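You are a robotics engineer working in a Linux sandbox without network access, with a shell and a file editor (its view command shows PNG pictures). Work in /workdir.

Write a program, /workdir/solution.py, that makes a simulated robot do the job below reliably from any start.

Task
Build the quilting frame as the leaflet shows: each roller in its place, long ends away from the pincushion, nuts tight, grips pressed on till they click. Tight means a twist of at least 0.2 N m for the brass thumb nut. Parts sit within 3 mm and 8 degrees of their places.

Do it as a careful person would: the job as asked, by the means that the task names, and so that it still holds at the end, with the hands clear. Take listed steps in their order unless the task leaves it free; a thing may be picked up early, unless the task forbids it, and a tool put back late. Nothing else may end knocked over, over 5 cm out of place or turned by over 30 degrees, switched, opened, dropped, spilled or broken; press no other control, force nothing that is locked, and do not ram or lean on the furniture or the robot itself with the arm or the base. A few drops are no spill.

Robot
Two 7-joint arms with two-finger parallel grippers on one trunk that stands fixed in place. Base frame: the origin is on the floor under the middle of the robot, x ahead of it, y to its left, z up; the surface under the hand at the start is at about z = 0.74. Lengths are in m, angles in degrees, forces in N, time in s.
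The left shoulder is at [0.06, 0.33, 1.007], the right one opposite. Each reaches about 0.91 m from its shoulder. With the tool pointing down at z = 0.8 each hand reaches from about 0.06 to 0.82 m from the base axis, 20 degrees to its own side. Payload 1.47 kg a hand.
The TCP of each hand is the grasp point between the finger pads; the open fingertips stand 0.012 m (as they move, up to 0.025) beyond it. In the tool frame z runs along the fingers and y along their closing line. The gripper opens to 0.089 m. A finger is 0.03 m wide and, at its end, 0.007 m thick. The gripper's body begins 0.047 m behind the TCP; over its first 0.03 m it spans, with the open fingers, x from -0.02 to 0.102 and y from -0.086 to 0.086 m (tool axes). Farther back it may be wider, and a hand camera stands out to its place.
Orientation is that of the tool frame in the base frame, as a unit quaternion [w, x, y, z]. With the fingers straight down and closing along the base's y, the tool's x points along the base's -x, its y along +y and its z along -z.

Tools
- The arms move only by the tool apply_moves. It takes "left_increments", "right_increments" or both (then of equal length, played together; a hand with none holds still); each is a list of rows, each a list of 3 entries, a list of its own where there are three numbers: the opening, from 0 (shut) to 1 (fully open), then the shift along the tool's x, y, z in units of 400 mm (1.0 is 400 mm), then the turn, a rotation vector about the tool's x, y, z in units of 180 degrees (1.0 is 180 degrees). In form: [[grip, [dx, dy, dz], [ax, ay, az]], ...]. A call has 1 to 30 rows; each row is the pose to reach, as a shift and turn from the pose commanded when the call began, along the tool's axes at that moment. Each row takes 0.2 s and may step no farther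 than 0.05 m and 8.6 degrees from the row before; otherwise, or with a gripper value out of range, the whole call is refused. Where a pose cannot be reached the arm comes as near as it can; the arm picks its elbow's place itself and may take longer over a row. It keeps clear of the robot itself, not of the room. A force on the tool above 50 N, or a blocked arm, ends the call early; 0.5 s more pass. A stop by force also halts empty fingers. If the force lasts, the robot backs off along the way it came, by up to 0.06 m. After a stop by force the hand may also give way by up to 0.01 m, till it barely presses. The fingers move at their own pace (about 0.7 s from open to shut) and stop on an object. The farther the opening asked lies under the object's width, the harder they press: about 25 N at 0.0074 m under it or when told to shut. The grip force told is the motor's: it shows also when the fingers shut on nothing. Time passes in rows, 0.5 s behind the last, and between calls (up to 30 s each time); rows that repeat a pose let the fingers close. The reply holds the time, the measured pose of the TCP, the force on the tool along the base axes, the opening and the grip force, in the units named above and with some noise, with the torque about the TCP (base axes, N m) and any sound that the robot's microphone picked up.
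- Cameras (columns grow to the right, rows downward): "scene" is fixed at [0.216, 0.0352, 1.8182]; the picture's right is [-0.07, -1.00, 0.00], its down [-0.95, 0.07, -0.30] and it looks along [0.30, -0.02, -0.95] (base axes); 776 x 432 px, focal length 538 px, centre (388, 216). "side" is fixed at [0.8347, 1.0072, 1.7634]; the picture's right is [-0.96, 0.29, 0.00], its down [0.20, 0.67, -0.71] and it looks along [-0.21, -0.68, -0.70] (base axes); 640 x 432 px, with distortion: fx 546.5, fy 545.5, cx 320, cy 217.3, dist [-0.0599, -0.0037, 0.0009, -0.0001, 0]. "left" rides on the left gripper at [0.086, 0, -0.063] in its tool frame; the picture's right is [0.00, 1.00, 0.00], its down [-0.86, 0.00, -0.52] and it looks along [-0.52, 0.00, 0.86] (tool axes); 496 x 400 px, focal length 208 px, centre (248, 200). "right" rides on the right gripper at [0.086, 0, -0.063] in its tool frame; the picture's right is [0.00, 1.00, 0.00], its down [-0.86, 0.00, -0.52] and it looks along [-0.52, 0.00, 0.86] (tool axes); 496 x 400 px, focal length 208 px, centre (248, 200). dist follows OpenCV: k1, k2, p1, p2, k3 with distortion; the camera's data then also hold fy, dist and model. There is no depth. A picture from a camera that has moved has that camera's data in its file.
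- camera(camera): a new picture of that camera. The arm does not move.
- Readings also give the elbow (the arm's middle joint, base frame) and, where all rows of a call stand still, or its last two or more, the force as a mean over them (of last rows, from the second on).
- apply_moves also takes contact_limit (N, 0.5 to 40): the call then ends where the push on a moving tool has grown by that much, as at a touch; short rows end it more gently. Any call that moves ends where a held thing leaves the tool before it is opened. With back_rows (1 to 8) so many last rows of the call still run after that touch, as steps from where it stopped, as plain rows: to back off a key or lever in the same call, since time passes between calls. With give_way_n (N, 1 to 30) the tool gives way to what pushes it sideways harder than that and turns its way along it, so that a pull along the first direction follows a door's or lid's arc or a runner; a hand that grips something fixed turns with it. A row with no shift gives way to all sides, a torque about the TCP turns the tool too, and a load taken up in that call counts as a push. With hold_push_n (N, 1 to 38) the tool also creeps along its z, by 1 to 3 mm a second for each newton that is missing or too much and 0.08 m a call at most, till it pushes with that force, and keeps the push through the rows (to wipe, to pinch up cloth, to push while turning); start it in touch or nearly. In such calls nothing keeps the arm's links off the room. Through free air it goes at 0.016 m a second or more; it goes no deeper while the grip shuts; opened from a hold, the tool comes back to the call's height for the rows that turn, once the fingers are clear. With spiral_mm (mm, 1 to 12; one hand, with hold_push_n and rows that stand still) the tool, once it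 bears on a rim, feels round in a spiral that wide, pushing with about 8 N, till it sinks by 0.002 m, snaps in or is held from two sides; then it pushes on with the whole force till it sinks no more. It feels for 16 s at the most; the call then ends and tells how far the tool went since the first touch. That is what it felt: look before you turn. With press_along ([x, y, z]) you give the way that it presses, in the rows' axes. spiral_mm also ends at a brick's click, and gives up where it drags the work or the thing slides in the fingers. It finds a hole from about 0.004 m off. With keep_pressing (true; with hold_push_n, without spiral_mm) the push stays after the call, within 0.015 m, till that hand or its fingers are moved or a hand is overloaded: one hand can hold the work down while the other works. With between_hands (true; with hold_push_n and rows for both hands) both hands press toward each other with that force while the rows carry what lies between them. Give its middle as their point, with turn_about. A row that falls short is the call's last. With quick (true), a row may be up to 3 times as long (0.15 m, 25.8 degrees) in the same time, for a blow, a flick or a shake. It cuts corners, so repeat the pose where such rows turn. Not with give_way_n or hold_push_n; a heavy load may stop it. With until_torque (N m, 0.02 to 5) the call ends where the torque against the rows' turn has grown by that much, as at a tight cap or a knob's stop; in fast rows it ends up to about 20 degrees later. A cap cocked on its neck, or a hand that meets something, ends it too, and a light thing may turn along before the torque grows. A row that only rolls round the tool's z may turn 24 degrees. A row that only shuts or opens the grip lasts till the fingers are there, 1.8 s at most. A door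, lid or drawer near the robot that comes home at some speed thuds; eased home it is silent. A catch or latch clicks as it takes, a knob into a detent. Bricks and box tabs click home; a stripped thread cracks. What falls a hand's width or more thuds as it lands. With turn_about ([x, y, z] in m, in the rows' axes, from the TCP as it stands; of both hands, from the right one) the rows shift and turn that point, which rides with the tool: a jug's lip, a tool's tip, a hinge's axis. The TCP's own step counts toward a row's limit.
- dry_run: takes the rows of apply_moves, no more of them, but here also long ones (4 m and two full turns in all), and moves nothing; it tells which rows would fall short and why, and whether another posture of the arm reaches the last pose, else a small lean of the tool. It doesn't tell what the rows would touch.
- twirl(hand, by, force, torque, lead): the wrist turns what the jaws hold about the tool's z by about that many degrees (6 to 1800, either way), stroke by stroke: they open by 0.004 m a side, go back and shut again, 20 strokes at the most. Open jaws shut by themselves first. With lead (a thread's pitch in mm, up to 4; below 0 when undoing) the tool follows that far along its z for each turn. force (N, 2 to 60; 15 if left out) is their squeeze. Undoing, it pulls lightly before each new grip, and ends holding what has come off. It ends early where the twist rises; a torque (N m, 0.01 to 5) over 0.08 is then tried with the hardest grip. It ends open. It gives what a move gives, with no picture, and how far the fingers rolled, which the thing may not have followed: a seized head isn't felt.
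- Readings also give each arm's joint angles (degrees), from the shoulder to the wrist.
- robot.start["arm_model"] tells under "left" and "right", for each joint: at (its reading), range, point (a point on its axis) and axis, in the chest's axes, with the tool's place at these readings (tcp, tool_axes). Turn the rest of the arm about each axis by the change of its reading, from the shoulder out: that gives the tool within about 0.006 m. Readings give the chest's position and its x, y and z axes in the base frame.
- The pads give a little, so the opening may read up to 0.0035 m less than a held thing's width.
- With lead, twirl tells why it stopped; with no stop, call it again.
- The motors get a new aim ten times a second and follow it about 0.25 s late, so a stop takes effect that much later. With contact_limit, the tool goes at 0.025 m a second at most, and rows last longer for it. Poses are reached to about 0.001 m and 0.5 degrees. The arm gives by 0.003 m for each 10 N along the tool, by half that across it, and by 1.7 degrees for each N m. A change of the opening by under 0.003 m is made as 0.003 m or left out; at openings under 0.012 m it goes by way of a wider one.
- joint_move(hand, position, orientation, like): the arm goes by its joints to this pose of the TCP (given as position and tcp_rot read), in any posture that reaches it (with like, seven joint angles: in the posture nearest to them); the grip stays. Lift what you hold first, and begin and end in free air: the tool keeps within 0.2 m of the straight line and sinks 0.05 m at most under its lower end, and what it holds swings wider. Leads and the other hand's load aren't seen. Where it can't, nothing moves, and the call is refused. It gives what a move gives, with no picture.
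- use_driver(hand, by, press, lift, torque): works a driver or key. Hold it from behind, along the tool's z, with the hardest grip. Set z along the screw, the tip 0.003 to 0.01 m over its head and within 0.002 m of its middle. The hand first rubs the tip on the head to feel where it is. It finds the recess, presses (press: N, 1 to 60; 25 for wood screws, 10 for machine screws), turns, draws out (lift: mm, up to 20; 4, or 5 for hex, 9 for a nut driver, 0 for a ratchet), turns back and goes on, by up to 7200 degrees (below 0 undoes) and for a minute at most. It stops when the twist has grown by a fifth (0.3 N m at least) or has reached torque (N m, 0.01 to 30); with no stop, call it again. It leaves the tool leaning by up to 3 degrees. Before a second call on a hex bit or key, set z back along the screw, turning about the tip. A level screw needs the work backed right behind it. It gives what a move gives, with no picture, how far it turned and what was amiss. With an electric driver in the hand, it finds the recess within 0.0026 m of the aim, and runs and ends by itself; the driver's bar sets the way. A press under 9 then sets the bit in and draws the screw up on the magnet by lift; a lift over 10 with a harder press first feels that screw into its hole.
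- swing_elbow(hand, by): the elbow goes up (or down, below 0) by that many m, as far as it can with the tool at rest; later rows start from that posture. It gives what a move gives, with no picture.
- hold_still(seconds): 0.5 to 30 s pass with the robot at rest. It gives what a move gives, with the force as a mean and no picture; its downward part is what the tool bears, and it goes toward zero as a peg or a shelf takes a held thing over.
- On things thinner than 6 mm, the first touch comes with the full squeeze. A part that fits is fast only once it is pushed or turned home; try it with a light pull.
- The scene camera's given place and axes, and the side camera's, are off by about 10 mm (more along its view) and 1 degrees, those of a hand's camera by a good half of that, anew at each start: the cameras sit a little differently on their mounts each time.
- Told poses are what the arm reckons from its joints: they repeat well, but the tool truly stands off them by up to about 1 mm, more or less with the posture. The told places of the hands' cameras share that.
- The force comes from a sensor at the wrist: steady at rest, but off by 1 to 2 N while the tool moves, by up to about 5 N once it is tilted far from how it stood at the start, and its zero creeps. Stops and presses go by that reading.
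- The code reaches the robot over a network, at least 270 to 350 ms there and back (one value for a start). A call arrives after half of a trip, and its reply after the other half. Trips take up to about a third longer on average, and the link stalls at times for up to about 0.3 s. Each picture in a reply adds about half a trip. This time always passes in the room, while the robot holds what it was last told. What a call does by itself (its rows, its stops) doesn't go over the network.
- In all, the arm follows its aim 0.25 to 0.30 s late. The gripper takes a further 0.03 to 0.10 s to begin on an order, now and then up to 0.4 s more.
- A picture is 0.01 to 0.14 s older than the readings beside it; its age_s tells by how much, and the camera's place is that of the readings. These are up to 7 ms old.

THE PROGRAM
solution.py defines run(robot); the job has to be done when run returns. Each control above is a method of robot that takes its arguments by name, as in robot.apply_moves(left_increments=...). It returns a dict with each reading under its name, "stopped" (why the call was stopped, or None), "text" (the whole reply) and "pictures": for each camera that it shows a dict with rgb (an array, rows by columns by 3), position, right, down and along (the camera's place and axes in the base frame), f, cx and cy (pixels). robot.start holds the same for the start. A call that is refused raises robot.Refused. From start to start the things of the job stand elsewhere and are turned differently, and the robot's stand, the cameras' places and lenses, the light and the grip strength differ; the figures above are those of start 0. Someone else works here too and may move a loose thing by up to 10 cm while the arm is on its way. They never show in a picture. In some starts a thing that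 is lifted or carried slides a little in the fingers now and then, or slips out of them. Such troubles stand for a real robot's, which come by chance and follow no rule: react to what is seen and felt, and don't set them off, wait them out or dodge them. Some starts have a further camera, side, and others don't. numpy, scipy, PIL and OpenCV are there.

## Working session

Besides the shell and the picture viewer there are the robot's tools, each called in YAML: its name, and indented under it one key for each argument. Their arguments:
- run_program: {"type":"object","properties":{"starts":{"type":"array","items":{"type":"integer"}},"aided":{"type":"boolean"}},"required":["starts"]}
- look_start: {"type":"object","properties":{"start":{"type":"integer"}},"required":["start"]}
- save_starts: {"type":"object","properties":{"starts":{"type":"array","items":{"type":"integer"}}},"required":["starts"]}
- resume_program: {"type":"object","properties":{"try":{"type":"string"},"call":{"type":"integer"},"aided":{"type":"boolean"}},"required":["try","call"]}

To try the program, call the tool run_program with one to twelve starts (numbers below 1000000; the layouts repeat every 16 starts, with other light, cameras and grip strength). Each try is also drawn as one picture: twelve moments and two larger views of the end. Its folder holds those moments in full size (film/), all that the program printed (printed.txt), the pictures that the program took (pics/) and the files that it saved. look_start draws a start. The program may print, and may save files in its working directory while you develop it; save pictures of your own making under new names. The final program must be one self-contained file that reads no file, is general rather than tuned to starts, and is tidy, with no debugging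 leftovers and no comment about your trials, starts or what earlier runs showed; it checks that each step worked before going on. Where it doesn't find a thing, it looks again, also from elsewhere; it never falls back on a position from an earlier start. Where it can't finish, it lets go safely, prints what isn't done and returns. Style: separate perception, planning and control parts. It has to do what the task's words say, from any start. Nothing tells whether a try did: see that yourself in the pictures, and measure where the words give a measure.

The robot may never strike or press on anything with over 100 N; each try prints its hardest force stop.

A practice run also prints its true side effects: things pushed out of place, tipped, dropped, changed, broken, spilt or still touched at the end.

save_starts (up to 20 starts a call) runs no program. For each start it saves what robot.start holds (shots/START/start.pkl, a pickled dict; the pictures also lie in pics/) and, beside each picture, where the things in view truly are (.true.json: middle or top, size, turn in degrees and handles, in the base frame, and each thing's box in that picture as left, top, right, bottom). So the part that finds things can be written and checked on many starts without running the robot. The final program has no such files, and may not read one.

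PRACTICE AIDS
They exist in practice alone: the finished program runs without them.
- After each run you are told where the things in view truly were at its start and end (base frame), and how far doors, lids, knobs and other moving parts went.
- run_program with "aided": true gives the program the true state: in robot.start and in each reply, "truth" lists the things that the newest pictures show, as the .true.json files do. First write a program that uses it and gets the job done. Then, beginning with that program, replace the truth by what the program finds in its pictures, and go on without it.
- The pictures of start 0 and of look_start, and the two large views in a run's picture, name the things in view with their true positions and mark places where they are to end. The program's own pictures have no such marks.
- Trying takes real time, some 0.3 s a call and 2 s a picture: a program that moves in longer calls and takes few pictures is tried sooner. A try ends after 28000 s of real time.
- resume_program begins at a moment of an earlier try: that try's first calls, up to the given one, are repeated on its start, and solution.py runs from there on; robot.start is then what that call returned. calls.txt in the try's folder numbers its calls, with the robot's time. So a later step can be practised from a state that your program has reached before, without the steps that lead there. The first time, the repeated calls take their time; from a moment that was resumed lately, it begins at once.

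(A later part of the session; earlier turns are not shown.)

View /workdir/pics/t.png

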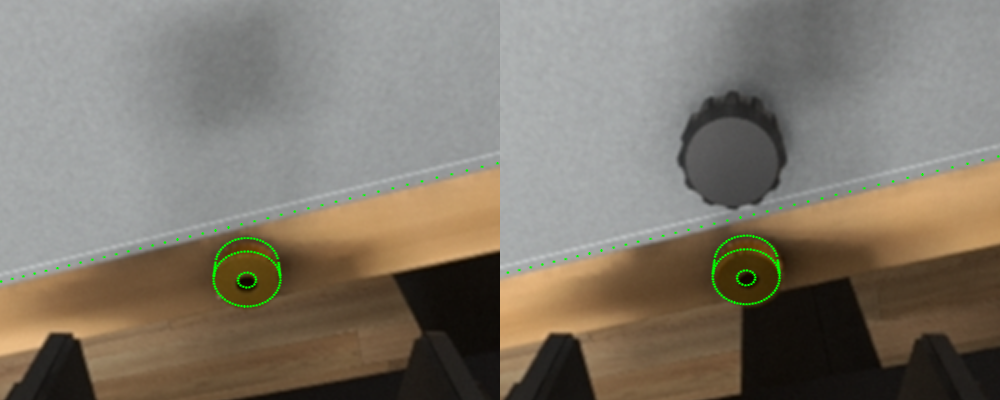

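```bash
cd /workdir; wc -l src/*.py dev/*.py; cat src/1_geometry.py src/2_models.py
```

```text
   257 src/1_geometry.py
   188 src/2_models.py
   184 src/3_perception.py
   354 src/4_detection.py
    94 src/5_kinematics.py
   454 src/6_planning.py
   125 src/7_arm.py
   519 src/8_job.py
    43 dev/ba.py
    42 dev/base0.py
    26 dev/det.py
     9 dev/ed.py
     8 dev/exp1.py
    82 dev/exp_lib.py
    52 dev/fing.py
    15 dev/geo.py
    32 dev/kin0.py
    18 dev/lib.py
    78 dev/meas.py
    10 dev/mont.py
    10 dev/pl.py
    34 dev/plan.py
    33 dev/proxy.py
    42 dev/t1.py
    68 dev/trace.py
  2777 total
"""Builds the quilting frame: legs, cheeks, rollers, top bars, nuts, grips and pincushion.

The file has five parts: geometry, the models of the parts and the hand, perception (pictures to
poses), planning (poses to grasps and arm postures) and control (moves and the steps of the job).
Lengths are in metres, angles in degrees, and poses are 4 x 4 matrices in the robot's base frame.
"""
import contextlib
import functools
import itertools
from dataclasses import dataclass, field, replace

import cv2
import numpy as np
from scipy import ndimage
from scipy.spatial.transform import Rotation

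cv2.setNumThreads(1)

# ======================================================================================
# Geometry
# ======================================================================================

X, Y, Z = np.eye(3)
ORIGIN = np.zeros(3)


def unit(v):
    v = np.asarray(v, float)
    return v / np.maximum(np.linalg.norm(v, axis=-1, keepdims=True), 1e-12)


def norm(v):
    return float(np.linalg.norm(v))


def turn(axis, degrees):
    """The rotation matrix of a turn about an axis."""
    return cv2.Rodrigues(unit(axis) * np.radians(degrees))[0]


def turn_vector(rotation):
    return Rotation.from_matrix(rotation).as_rotvec(degrees=True)


def angle_between(a, b):
    return float(np.degrees(np.arccos(np.clip(unit(a) @ unit(b), -1, 1))))


def shortest_turn(a, b):
    """The smallest rotation that takes the direction a to b."""
    axis = np.cross(a, b)
    if norm(axis) < 1e-9:
        axis = np.cross(a, X if abs(unit(a)[0]) < 0.9 else Y)
    return turn(axis, angle_between(a, b))


def heading(v):
    return float(np.degrees(np.arctan2(v[1], v[0])))


def wrap(degrees):
    return (degrees + 180) % 360 - 180


def make_pose(position=(0, 0, 0), rotation=np.eye(3)):
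    pose = np.eye(4)
    pose[:3, :3], pose[:3, 3] = rotation, position
    return pose


def inverse(pose):
    return make_pose(-pose[:3, :3].T @ pose[:3, 3], pose[:3, :3].T)


def carry(pose, points):
    """Points given in the frame of a pose, expressed in that pose's parent frame."""
    return np.asarray(points, float) @ pose[:3, :3].T + pose[:3, 3]


def shifted(pose, shift):
    return make_pose(pose[:3, 3] + shift, pose[:3, :3])


def turned(pose, rotation, about):
    return make_pose(about + rotation @ (pose[:3, 3] - about), rotation @ pose[:3, :3])


def between(a, b, share):
    """The pose at a share of the straight way from a to b."""
    twist = turn_vector(b[:3, :3] @ a[:3, :3].T)
    return make_pose(a[:3, 3] + share * (b[:3, 3] - a[:3, 3]), turn(twist, share * norm(twist)) @ a[:3, :3])


def gap(a, b):
    """The distance and the angle between two poses."""
    return norm(a[:3, 3] - b[:3, 3]), norm(turn_vector(a[:3, :3].T @ b[:3, :3]))


def nearest_on_way(poses, point):
    """The pose on the straight pieces between poses that lies nearest to a point."""
    found = []
    for a, b in zip(poses, poses[1:]):
        piece = b[:3, 3] - a[:3, 3]
        found.append(between(a, b, np.clip((point - a[:3, 3]) @ piece / max(piece @ piece, 1e-12), 0, 1)))
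    return min(found, key=lambda pose: norm(pose[:3, 3] - point))


class Solid:
    """A box, or a cylinder along one of the axes, between two corners."""

    def __init__(self, low, high, axis=None):
        self.centre = (np.array(low, float) + high) / 2
        self.half = np.abs(np.array(high, float) - low) / 2
        self.axis = axis
        self.across = [i for i in range(3) if i != axis]

    def hides(self, eye, points, skin=0.0004):
        """Whether the solid, less a thin skin, stands between the eye and each point."""
        o, d, half = eye - self.centre, points - eye + 1e-12, self.half - skin
        slabs = np.sort([(-half - o) / d, (half - o) / d], axis=0)
        near, far = slabs[0].max(-1), slabs[1].min(-1)
        if self.axis is not None:
            o, d = o[self.across], d[:, self.across]
            a, b = (d * d).sum(-1), d @ o
            root = np.sqrt(np.maximum(b * b - a * (o @ o - half[self.across[0]] ** 2), 0))
            near, far = np.maximum(near, (-b - root) / a), np.minimum(far, (-b + root) / a)
        return (near < far) & (near < 1) & (far > 0)

    def corners(self):
        """Points whose convex hull is the solid."""
        if self.axis is None:
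            return self.centre + self.half * np.array(list(itertools.product((-1, 1), repeat=3)))
        ring = circle_directions(self.axis, 20)
        return self.centre + self.half * np.r_[ring + np.eye(3)[self.axis], ring - np.eye(3)[self.axis]]

    def skin(self, spacing):
        """Points spread over the surface."""
        grid = [np.linspace(-1, 1, max(2, int(np.ceil(2 * h / spacing)) + 1)) for h in self.half]
        p = np.stack(np.meshgrid(*grid), -1).reshape(-1, 3)
        p = p[np.abs(p).max(1) == 1]
        if self.axis is not None:
            p[:, self.across] /= np.maximum(1, np.linalg.norm(p[:, self.across], axis=1, keepdims=True))
        return self.centre + self.half * p


def circle_directions(axis, count):
    a = np.linspace(0, 2 * np.pi, count, endpoint=False)
    return np.roll(np.c_[np.zeros(count), np.cos(a), np.sin(a)], axis, 1)


class Shape:
    """Solids, with the edges that show in a picture: points, tangents and the two faces that meet."""

    def __init__(self, spacing=0.002):
        self.spacing = spacing
        self.solids, self.flanks, self.balls = [], [], []
        self.edges = np.zeros((0, 4, 3))

    def _add(self, *columns):
        self.edges = np.r_[self.edges, np.stack(np.broadcast_arrays(*columns), 1)]

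    def _along(self, a, b, spacing=None):
        count = max(1, round(norm(np.subtract(b, a)) / (spacing or self.spacing)))
        return a + np.subtract(b, a) * (np.arange(count)[:, None] + 0.5) / count

    def line(self, a, b, face, other_face):
        self._add(self._along(np.array(a, float), b), unit(np.subtract(b, a)), face, other_face)
        return self

    def circle(self, centre, radius, face, hole=False):
        """The rim of a round face, or of a hole in a face."""
        out = circle_directions(int(np.argmax(np.abs(face))), max(16, round(2 * np.pi * radius / self.spacing)))
        self._add(centre + radius * out, np.cross(face, out), face, face if hole else out)
        return self

    def rod(self, centre, axis, start, end, radius, rims=(True, True), spacing=None):
        """A cylinder along a coordinate axis, from start to end on that axis."""
        along = np.eye(3)[axis]
        a, b = centre + along * start, centre + along * end
        self.solids.append(Solid(a - radius * (1 - along), b + radius * (1 - along), axis))
        self.flanks.append((self._along(a, b, spacing), along, radius))
        for point, face, shown in zip((a, b), (-along, along), rims):
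            if shown:
                self.circle(point, radius, face)
        return self

    def ball(self, centre, radius, half_height):
        """A ball that is flattened along z; a stack of discs within it stands for its bulk."""
        self.balls.append((centre, np.array([radius, radius, half_height])))
        for angle in np.radians([15, 35, 55, 75]):
            half = 0.98 * self.balls[-1][1] * (np.cos(angle), np.cos(angle), np.sin(angle))
            self.solids.append(Solid(centre - half, centre + half, 2))
        return self

    def prism(self, profile, half_width):
        """The edges of an anticlockwise (x, z) polygon that is drawn out along y."""
        corners = [np.array([x, 0, z]) for x, z in profile]
        sides = list(zip(corners, corners[1:] + corners[:1]))
        faces = [unit(np.cross(Y, b - a)) for a, b in sides]
        for k, (a, b) in enumerate(sides):
            self.line(a - half_width * Y, a + half_width * Y, faces[k], faces[k - 1])
            for side in (Y, -Y):
                self.line(a + half_width * side, b + half_width * side, faces[k], side)
        return self

    def block(self, half_length, half_width, height):
        self.solids.append(Solid((-half_length, -half_width, 0), (half_length, half_width, height)))
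        profile = [(-half_length, 0), (half_length, 0), (half_length, height), (-half_length, height)]
        return self.prism(profile, half_width)

    def include(self, other, pose):
        """Adds another shape, at a pose that keeps its axes along the axes of this one."""
        rotation = np.round(pose[:3, :3])
        self.edges = np.r_[self.edges, other.edges @ rotation.T + np.outer((1, 0, 0, 0), pose[:3, 3])]
        self.flanks += [(carry(pose, spine), rotation @ along, radius) for spine, along, radius in other.flanks]
        self.balls += [(carry(pose, centre), np.abs(rotation @ radii)) for centre, radii in other.balls]
        for solid in other.solids:
            axis = None if solid.axis is None else int(np.argmax(np.abs(rotation[:, solid.axis])))
            self.solids.append(Solid(carry(pose, solid.centre - solid.half), carry(pose, solid.centre + solid.half), axis))
        return self

    def outline(self, eye):
        """The points and tangents of the edges that can be seen from an eye in the shape's frame."""
        points, tangents, face, other_face = self.edges.transpose(1, 0, 2)
        sight = unit(eye - points)
        facing = np.maximum((sight * face).sum(1), (sight * other_face).sum(1)) > 0.03
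        points, tangents = [points[facing]], [tangents[facing]]
        for spine, along, radius in self.flanks:
            toward = eye - spine[0] - along * ((eye - spine[0]) @ along)
            c = radius / max(norm(toward), 1e-9)
            if c < 0.7:
                for side in (1, -1):
                    out = c * unit(toward) + side * np.sqrt(1 - c * c) * np.cross(along, unit(toward))
                    points.append(spine + radius * out)
                    tangents.append(np.tile(side * along, (len(spine), 1)))
        for centre, radii in self.balls:
            toward = (eye - centre) / radii
            out, c = circle_directions(2, 64) @ shortest_turn(Z, toward).T, 1 / max(norm(toward), 1)
            points.append(centre + radii * (c * unit(toward) + np.sqrt(1 - c * c) * out))
            tangents.append(unit(radii * np.cross(toward, out)))
        points, tangents = np.concatenate(points), np.concatenate(tangents)
        seen = ~self.hides(eye, points)
        return points[seen], tangents[seen]

    def hides(self, eye, points, skin=0.0004):
        hidden = np.zeros(len(points), bool)
        for solid in self.solids:
            hidden |= solid.hides(eye, points, skin)
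        return hidden

    def corners(self):
        return np.concatenate([solid.corners for solid in self.solids])

    def middle(self):
        corners = self.corners() if self.solids else self.edges[:, 0]
        return (corners.min(0) + corners.max(0)) / 2


# ======================================================================================
# Models of the hand and of the parts
# ======================================================================================

FULL_OPENING = 0.0888
TOLD_MOUNT = make_pose((0.086, 0, -0.063), turn(Y, -31.12) @ turn(Z, 90))
# Straight stretches of the outline of one open finger, in mm in the tool frame.
FINGER_LINES = (((-12.46, 43.54, -23), (-12.46, 43.54, 6)), ((-9, 43.86, 10.06), (10.5, 43.86, 10.06)),
                ((16.07, 47, 9.66), (16.07, 50.3, 9.66)), ((17.27, 50.14, 8.5), (17.27, 50.14, -3.5)),
                ((10.11, 56.46, -8), (10.11, 56.46, -24)))


def tip_length(opening):
    """How far the fingertips stand beyond the TCP: they swing on parallel links."""
    return np.sqrt(0.055 ** 2 - (opening / 2 - 0.009) ** 2) - 0.031


def finger_solids(opening):
    """Pads, fingers and links of both sides, in the tool frame."""
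    y, z = opening / 2, tip_length(opening)
    one_side = (((-0.016, y, z - 0.017), (0.016, y + 0.007, z)),
                ((-0.016, y, z - 0.040), (0.016, y + 0.012, z - 0.017)),
                ((-0.019, y + 0.001, z - 0.055), (0.019, y + 0.027, z - 0.038)),
                ((-0.020, max(0.012, y - 0.02), -0.085), (0.020, max(0.062, y + 0.042), z - 0.055)))
    return [Solid(np.multiply(low, (1, s, 1)), np.multiply(high, (1, s, 1))) for low, high in one_side for s in (1, -1)]


HOUSING = Solid((-0.039, -0.062, -0.150), (0.039, 0.062, -0.080))
PALM_SOLIDS = (HOUSING, Solid((-0.020, -0.045, -0.085), (0.020, 0.045, -0.047)),
               Solid((-0.046, -0.046, -0.250), (0.046, 0.046, -0.150), 2),
               Solid((0.066, -0.020, -0.090), (0.106, 0.020, -0.045)),
               Solid((0.035, -0.010, -0.150), (0.095, 0.010, -0.090)))

TABLE, MAT = 0.740, 0.746  # heights of the two surfaces that loose parts lie on
BOARD, LEG, CHEEK, BAR, NUT, GRIP = 0.020, 0.040, 0.034, 0.012, 0.015, 0.0204  # heights of the parts
STUD_TOP = 0.122
# The base's frame: its origin is under the board's middle, and x points away from the ring.
STUD_X, STUD_Y = (-0.080, 0.140), 0.0782
RING_X = -0.130
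NOTCH_PITCH, NOTCH = 0.046, 0.012
AXLE_Z = BOARD + LEG + CHEEK - NOTCH + 0.005
SHORT_END, LONG_END = 0.1225, 0.1365  # from the middle of a roller's body
ROLLER_X, GRIP_SOCKET, RACK_LIFT = 0.030, 0.0115, 0.008
MAT_HALF = np.array([0.163, 0.418])
BOARD_HALF = np.array([0.160, 0.095])


def base_shape():
    shape = Shape(0.003).block(*BOARD_HALF, BOARD - 0.002)
    # The board's lower edges merge with its shadow.
    shape.edges = shape.edges[shape.edges[:, 0, 2] > 0.001]
    for x, y in itertools.product(STUD_X, (STUD_Y, -STUD_Y)):
        shape.rod(np.array([x, y, 0]), 2, BOARD, STUD_TOP, 0.0028, (False, False))
    return shape.circle(np.array([RING_X, 0, BOARD + 0.0023]), 0.0252, Z)


def cheek_shape():
    ends = [0.0925] + [x + d for x in (NOTCH_PITCH, 0, -NOTCH_PITCH) for d in (NOTCH / 2, -NOTCH / 2)] + [-0.0925]
    teeth = list(zip(ends[::2], ends[1::2]))
    top = [p for a, b in teeth for p in ((a, CHEEK - NOTCH), (a, CHEEK), (b, CHEEK), (b, CHEEK - NOTCH))]
    shape = Shape().prism([(-0.0925, 0), (0.0925, 0)] + top[1:-1], 0.010)
    shape.solids = [Solid((-0.0925, -0.010, 0), (0.0925, 0.010, CHEEK - NOTCH))]
    shape.solids += [Solid((a, -0.010, 0), (b, 0.010, CHEEK)) for a, b in teeth]
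    return bored(shape, (STUD_Y, -STUD_Y), CHEEK, 0.0035)


def bored(shape, places, height, radius):
    for x in places:
        shape.circle(x * X + height * Z, radius, Z, hole=True).circle(x * X, radius, -Z, hole=True)
    return shape


def roller_shape():
    shape = Shape(0.003).rod(ORIGIN, 0, -0.089, 0.089, 0.013)
    shape.rod(ORIGIN, 0, -0.0987, -0.089, 0.012, (True, False)).rod(ORIGIN, 0, 0.089, 0.0987, 0.012, (False, True))
    return shape.rod(ORIGIN, 0, -SHORT_END, -0.0987, 0.005, (True, False)).rod(ORIGIN, 0, 0.0987, LONG_END, 0.005, (False, True))


def nut_shape():
    shape = Shape(0.0012).rod(ORIGIN, 2, 0.005, NUT, 0.0125).rod(ORIGIN, 2, 0, 0.005, 0.008, (True, False))
    return bored(shape, [0], NUT, 0.0034)


def grip_shape():
    return Shape(0.0015).rod(ORIGIN, 2, 0, 0.0172, 0.0156).rod(ORIGIN, 2, 0.0172, GRIP, 0.0134, (False, True))


def rack_shape():
    shape = Shape()
    shape.solids = [Solid((x - 0.008, -0.090, -0.021), (x + 0.008, 0.090, 0)) for x in (-0.060, 0.060)]
    return shape


@dataclass(frozen=True, eq=False)
class Rest:
    """A way for a part to lie."""
    rotation: np.ndarray
    period: float = 360  # the turn about the vertical after which it looks the same; 0 for any turn
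    handicap: float = 0.0  # by how much it has to fit a picture better than the usual way
    on_rack: bool = False
    at_step: bool = False  # only where the ground has a step
    mark: Shape = None  # an edge that has to show


@dataclass(frozen=True, eq=False)
class Kind:
    """A kind of part. Its z axis is up as it stands, and the jaws close on it along its y axis."""
    name: str
    count: int
    shape: Shape
    colour: str
    width: float
    bite: float  # the height of the point between the pads
    depth: float  # how far the fingertips should pass that point
    rests: tuple
    long: bool = False  # long along x; the others are round about z
    coloured: slice = field(default_factory=lambda: slice(None))  # which solids have the colour

    def middle(self):
        corners = np.concatenate([solid.corners for solid in self.shape.solids[self.coloured]])
        return (corners.min(0) + corners.max(0)) / 2


STANDING, FLAT = Rest(np.eye(3), 0), Rest(np.eye(3), 180)
SOCKET = Shape(0.001).circle(ORIGIN, 0.005, -Z, hole=True)
BASE, RACK = base_shape(), rack_shape()
RING = Solid((RING_X - 0.026, -0.026, BOARD), (RING_X + 0.026, 0.026, BOARD + 0.005), 2)
LEGS = Kind("leg", 4, bored(Shape(0.0012).rod(ORIGIN, 2, 0, LEG, 0.0108), [0], LEG, 0.0036), "walnut",
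            0.0216, 0.029, 0.008, (STANDING, Rest(turn(Y, 90), 180, 0.03)))
CHEEKS = Kind("cheek", 2, cheek_shape(), "beech", 0.020, 0.018, 0.009,
              (FLAT, Rest(turn(X, 90), 360, 0.04), Rest(turn(X, 180), 180, 0.10)), long=True)
ROLLERS = tuple(Kind(f"{colour} roller", 1, roller_shape(), colour, 0.026, 0.0, 0.007,
                     (Rest(np.eye(3), on_rack=True), Rest(np.eye(3), 360, 0.04)), long=True, coloured=slice(1))
                for colour in ("blue", "white", "green"))
BARS = Kind("bar", 2, bored(Shape().block(0.0925, 0.010, BAR), (STUD_Y, -STUD_Y), BAR, 0.0035), "walnut",
            0.020, 0.008, 0.005, (FLAT, Rest(turn(X, 90), 180, 0.05)), long=True)
NUTS = Kind("nut", 4, nut_shape(), "brass", 0.0256, 0.010, 0.007,
            (STANDING, Rest(turn(Y, 90), 360, 0.04), Rest(turn(Y, 180), 0, 0.04), Rest(turn(Y, 44), 360, 0.04),
             Rest(turn(Y, 22), 360, 0.06, at_step=True)))
GRIPS = Kind("grip", 3, grip_shape(), "black", 0.0316, 0.013, 0.006,
             (STANDING, Rest(turn(Y, 90), 360, 0.08), Rest(turn(Y, 180), 0, -0.08, mark=SOCKET)))
PINCUSHION = Kind("pincushion", 1, Shape(0.0015).rod(ORIGIN, 2, 0, 0.0187, 0.020).ball(0.024 * Z, 0.019, 0.014), "red",
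                  0.040, 0.014, 0.006, (STANDING, Rest(turn(Y, 90), 360, 0.08)), coloured=slice(1, None))
KINDS = ROLLERS + (CHEEKS, BARS, PINCUSHION, LEGS, NUTS, GRIPS)


@dataclass(frozen=True, eq=False)
class Seat:
    """The place of a part on the frame. The part goes on against its own z axis."""
    kind: Kind
    pose: np.ndarray  # in the base's frame
    entry: float  # how far short of its place the part first meets the frame
    drop: float  # how far short of its place it may be let go
    landmark: Shape  # what to aim by, in the base's frame


def studs_shape(places, above):
    shape = Shape(0.001)
    for x, y in places:
        if above < 0.095:
            shape.rod(np.array([x, y, 0]), 2, above, 0.099, 0.0025, (False, False), 0.003)
        shape.rod(np.array([x, y, 0]), 2, max(above, 0.101), STUD_TOP - 0.001, 0.003, (False, True))
    return shape


def leaflet_steps():
    """The seats of the parts, step by step as the leaflet shows them."""
    studs = list(itertools.product(STUD_X, (STUD_Y, -STUD_Y)))
    cheek_z, bar_z, nut_z = np.cumsum([BOARD + LEG, CHEEK, BAR])

    def on_stud(kind, z, drop):
        return [Seat(kind, make_pose((x, y, z)), STUD_TOP - z, drop, studs_shape([(x, y)], max(z, 0.07))) for x, y in studs]

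    def on_two_studs(kind, z, drop):
        return [Seat(kind, make_pose((x, 0, z), turn(Z, 90)), STUD_TOP - z, drop, studs_shape([(x, STUD_Y), (x, -STUD_Y)], max(z, 0.07)))
                for x in STUD_X]

    cheeks = on_two_studs(CHEEKS, cheek_z, 0.003)
    notches = Shape().include(CHEEKS.shape, cheeks[0].pose).include(CHEEKS.shape, cheeks[1].pose)
    rollers = [Seat(kind, make_pose((ROLLER_X, y, AXLE_Z)), 0.019, 0.003, notches) for kind, y in zip(ROLLERS, (NOTCH_PITCH, 0, -NOTCH_PITCH))]
    grips = [Seat(GRIPS, roller.pose @ make_pose((LONG_END - GRIP_SOCKET, 0, 0), turn(Y, 90)), GRIP_SOCKET, 0.0,
                  Shape(0.0008).rod(roller.pose[:3, 3], 0, 0.121, LONG_END, 0.005, (False, True))) for roller in rollers]
    ring = Shape(0.002).circle(np.array([RING_X, 0, BOARD + 0.0023]), 0.0252, Z)
    pincushion = Seat(PINCUSHION, make_pose((RING_X, 0, BOARD)), 0.005, 0.002, ring)
    return [on_stud(LEGS, BOARD, 0.016), cheeks, rollers, on_two_studs(BARS, bar_z, 0.007), on_stud(NUTS, nut_z, 0.007), grips, [pincushion]]
```

```bash
cd /workdir; cat src/3_perception.py
```

```text
# ======================================================================================
# Perception
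# ======================================================================================

class View:
    """A picture of a hand camera, with the true place of that camera on its hand."""

    def __init__(self, picture, mount, opening, side=None):
        axes = np.c_[picture["right"], picture["down"], picture["along"]]
        told = make_pose(picture["position"], Rotation.from_matrix(axes).as_matrix())
        self.tool = told @ inverse(TOLD_MOUNT)
        self.focal = picture["f"]
        self.centre = np.array([picture["cx"], picture["cy"]]) - 0.5
        self.rgb = np.asarray(picture["rgb"], np.float32)
        self.smooth = cv2.GaussianBlur(self.rgb, (0, 0), 0.6)
        self.opening, self.side = opening, side
        self.pose = self.tool @ mount
        self.eye = self.pose[:3, 3]
        self.fingers = self.silhouette(finger_solids(opening) + [HOUSING], self.tool)

    def in_camera(self, points):
        return (points - self.eye) @ self.pose[:3, :3]

    def project(self, points):
        p = self.in_camera(points)
        return self.centre + self.focal * p[..., :2] / np.maximum(p[..., 2:], 0.005)

    def rays(self, pixels):
        p = (np.asarray(pixels, float) - self.centre) / self.focal
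        return np.concatenate([p, np.ones_like(p[..., :1])], -1) @ self.pose[:3, :3].T

    def on_level(self, pixels, z):
        """Where the rays of pixels meet the level plane at a height."""
        rays = self.rays(pixels)
        return self.eye + rays * (z - self.eye[2]) / np.minimum(rays[..., 2:], -0.05)

    def on_mat_level(self):
        """For every pixel the point that it shows if that lies as high as the mat."""
        return self.on_level(np.moveaxis(np.mgrid[:self.rgb.shape[0], :self.rgb.shape[1]][::-1], 0, -1), MAT)

    def inside(self, pixels, border=2):
        return np.all((pixels > border) & (pixels < np.array(self.rgb.shape[1::-1]) - 1 - border), -1)

    def silhouette(self, solids, pose):
        mask = np.zeros(self.rgb.shape[:2], np.uint8)
        for solid in solids:
            pixels = np.clip(self.project(carry(pose, solid.corners)), -3000, 3000)
            cv2.fillConvexPoly(mask, cv2.convexHull(np.round(pixels * 8).astype(np.int32)), 1, shift=3)
        return mask.astype(bool)

    def clear_of_hand(self, points, skin=-0.0008):
        """Whether each point lies in the picture and is not hidden by the fingers."""
        to_tool = inverse(self.tool)
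        eye, local = carry(to_tool, self.eye), carry(to_tool, points)
        clear = self.inside(self.project(points), 3) & (self.in_camera(points)[:, 2] > 0.02)
        for solid in finger_solids(self.opening) + [HOUSING]:
            clear &= ~solid.hides(eye, local, skin)
        return clear

    def normals(self, points, tangents):
        """The pixels of edge points and the directions across the edges there."""
        pixels = self.project(points)
        along = unit(self.project(points + 1e-4 * tangents) - pixels)
        return pixels, np.stack([-along[..., 1], along[..., 0]], -1)

    def find_edges(self, pixels, normals, reach):
        """For each pixel the offset along its normal to the best edge, and that edge's contrast."""
        steps = np.arange(-reach - 1.5, reach + 1.6, 0.5)
        profile = 0
        for aside in (-0.8, 0, 0.8):
            at = (pixels + aside * normals[:, ::-1] * (1, -1))[:, None] + normals[:, None] * steps[:, None]
            at = at.astype(np.float32)
            profile = profile + cv2.remap(self.smooth, at[..., 0], at[..., 1], cv2.INTER_CUBIC, borderMode=cv2.BORDER_REPLICATE) / 3
        contrast = np.linalg.norm(profile[:, 4:] - profile[:, :-4], axis=2) / np.sqrt(3)
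        before, here, after, steps = contrast[:, :-2], contrast[:, 1:-1], contrast[:, 2:], steps[3:-3]
        merit = ((here >= before) & (here > after)) * np.sqrt(here) * np.exp(-0.5 * (steps / reach) ** 2)
        rows, best = np.arange(len(pixels)), merit.argmax(1)
        a, b, c = before[rows, best], here[rows, best], after[rows, best]
        offsets = steps[best] + 0.25 * np.clip((c - a) / np.maximum(2 * b - a - c, 1e-6), -1, 1)
        return offsets, np.where(merit[rows, best] > 0, b, 0)


MIN_CONTRAST = 5.0


def edge_rows(view, points, pixels, normals, about):
    """How each edge point moves across its edge in the picture when its body shifts and turns."""
    depth = view.in_camera(points)[:, 2:]
    slope = (view.focal * normals @ view.pose[:3, :2].T - ((pixels - view.centre) * normals).sum(1, keepdims=True) * view.pose[:3, 2]) / depth
    return np.c_[slope, np.cross(points - about, slope)]


def robust_step(rows, offsets, weights, information, pull, scale):
    """The shift and turn that best explain the edges' offsets, with a prior and outliers set aside."""
    step = np.zeros(6)
    for softness in (3 * scale, 1.5 * scale, scale, scale):
        w = weights / (1 + ((offsets - rows @ step) / softness) ** 2) ** 2
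        normal = (rows.T * w) @ rows + information
        step = np.linalg.solve(normal, (rows.T * w) @ offsets + information @ pull)
    return step


def apply_step(pose, step, about):
    return shifted(turned(pose, cv2.Rodrigues(step[3:])[0], about), step[:3])


def visible_edges(view, shape, pose, others=()):
    points, tangents = shape.outline(carry(inverse(pose), view.eye))
    points, tangents = carry(pose, points), tangents @ pose[:3, :3].T
    seen = view.clear_of_hand(points)
    for other, other_pose in others:
        to_other = inverse(other_pose)
        seen &= ~other.hides(carry(to_other, view.eye), carry(to_other, points), -0.0005)
    return points[seen], tangents[seen]


@dataclass
class Fit:
    pose: np.ndarray
    support: float  # the share of the visible outline that lies on edges in the pictures
    count: int  # how many outline points were visible


def fit_shape(views, shape, pose, spread, reaches=(6, 3, 2, 1.5), axes=np.eye(3), others=(), prior=None):
    """Moves a shape till its outline lies on the pictures' edges.

    spread tells how far off the prior pose may be, along the given axes (m) and about them (degrees).
    others are (shape, pose) pairs that may hide it.
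    """
    prior = pose if prior is None else prior
    middle = shape.middle()
    frame = np.kron(np.eye(2), axes)
    information = frame @ np.diag(np.r_[spread[:3], np.radians(spread[3:])] ** -2.0) @ frame.T
    support, count = 0.0, 0
    for reach in reaches:
        about, found = carry(pose, middle), []
        for view in views:
            points, tangents = visible_edges(view, shape, pose, others)
            if len(points):
                pixels, normals = view.normals(points, tangents)
                found.append((edge_rows(view, points, pixels, normals, about), *view.find_edges(pixels, normals, reach)))
        if not found:
            return Fit(pose, 0.0, 0)
        rows, offsets, contrast = (np.concatenate(column) for column in zip(*found))
        pull = np.r_[carry(prior, middle) - about, np.radians(turn_vector(prior[:3, :3] @ pose[:3, :3].T))]
        weights = (contrast > MIN_CONTRAST) * np.minimum(contrast / 20, 1)
        step = robust_step(rows, offsets, weights, information, pull, max(0.7, reach / 2.5))
        pose = apply_step(pose, step, about)
        on_edge = (np.abs(offsets - rows @ step) < 0.9) * np.clip(contrast / MIN_CONTRAST - 0.8, 0, 1)
        support, count = float(on_edge.mean()), len(rows)
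    return Fit(pose, support, count)


def calibrate_mount(pictures):
    """Finds how a camera sits on its hand from the outline of the open fingers in a few pictures."""
    brightest = np.max([np.asarray(p["rgb"]) for p in pictures], axis=0)
    mean = np.mean([np.asarray(p["rgb"], np.float32) for p in pictures], axis=0)
    view = View(dict(pictures[0], rgb=mean), TOLD_MOUNT, FULL_OPENING)
    view.pose, view.eye = TOLD_MOUNT, TOLD_MOUNT[:3, 3]
    lines = [(np.multiply(a, (1e-3, s * 1e-3, 1e-3)), np.multiply(b, (1e-3, s * 1e-3, 1e-3)))[::s] for a, b in FINGER_LINES for s in (1, -1)]
    spread = [np.linspace(a, b, max(3, int(norm(b - a) / 0.0008))) for a, b in lines]
    points = np.concatenate(spread)
    tangents = np.concatenate([np.tile(unit(p[-1] - p[0]), (len(p), 1)) for p in spread])

    dark = cv2.GaussianBlur((brightest.max(2) < 75).astype(np.float32), (0, 0), 1.5)
    shifts = np.array(list(itertools.product(np.arange(-0.020, 0.0201, 0.002), repeat=3)))
    pixels, normals = view.normals(points[::4] + shifts[:, None], tangents[::4])
    sides = [cv2.remap(dark, *np.float32(pixels + 3 * s * normals).transpose(2, 0, 1), cv2.INTER_LINEAR) for s in (1, -1)]
    hand = make_pose(shifts[(sides[0] - sides[1]).mean(1).argmax()])

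    information = np.diag(np.r_[[0.01] * 3, np.radians([1.0] * 3)] ** -2.0)
    for reach in (6, 5, 4, 3, 2, 2):
        moved = carry(hand, points)
        pixels, normals = view.normals(moved, tangents @ hand[:3, :3].T)
        offsets, contrast = view.find_edges(pixels, normals, reach)
        rows = edge_rows(view, moved, pixels, normals, view.eye)
        pull = np.r_[view.eye - carry(hand, view.eye), -np.radians(turn_vector(hand[:3, :3]))]
        weights = 10 * view.inside(pixels) * np.clip(contrast / 20 - 0.5, 0, 1)
        step = robust_step(rows, offsets, weights, information, pull, reach / 4)
        hand = apply_step(hand, step, view.eye)
    return inverse(hand) @ TOLD_MOUNT
```

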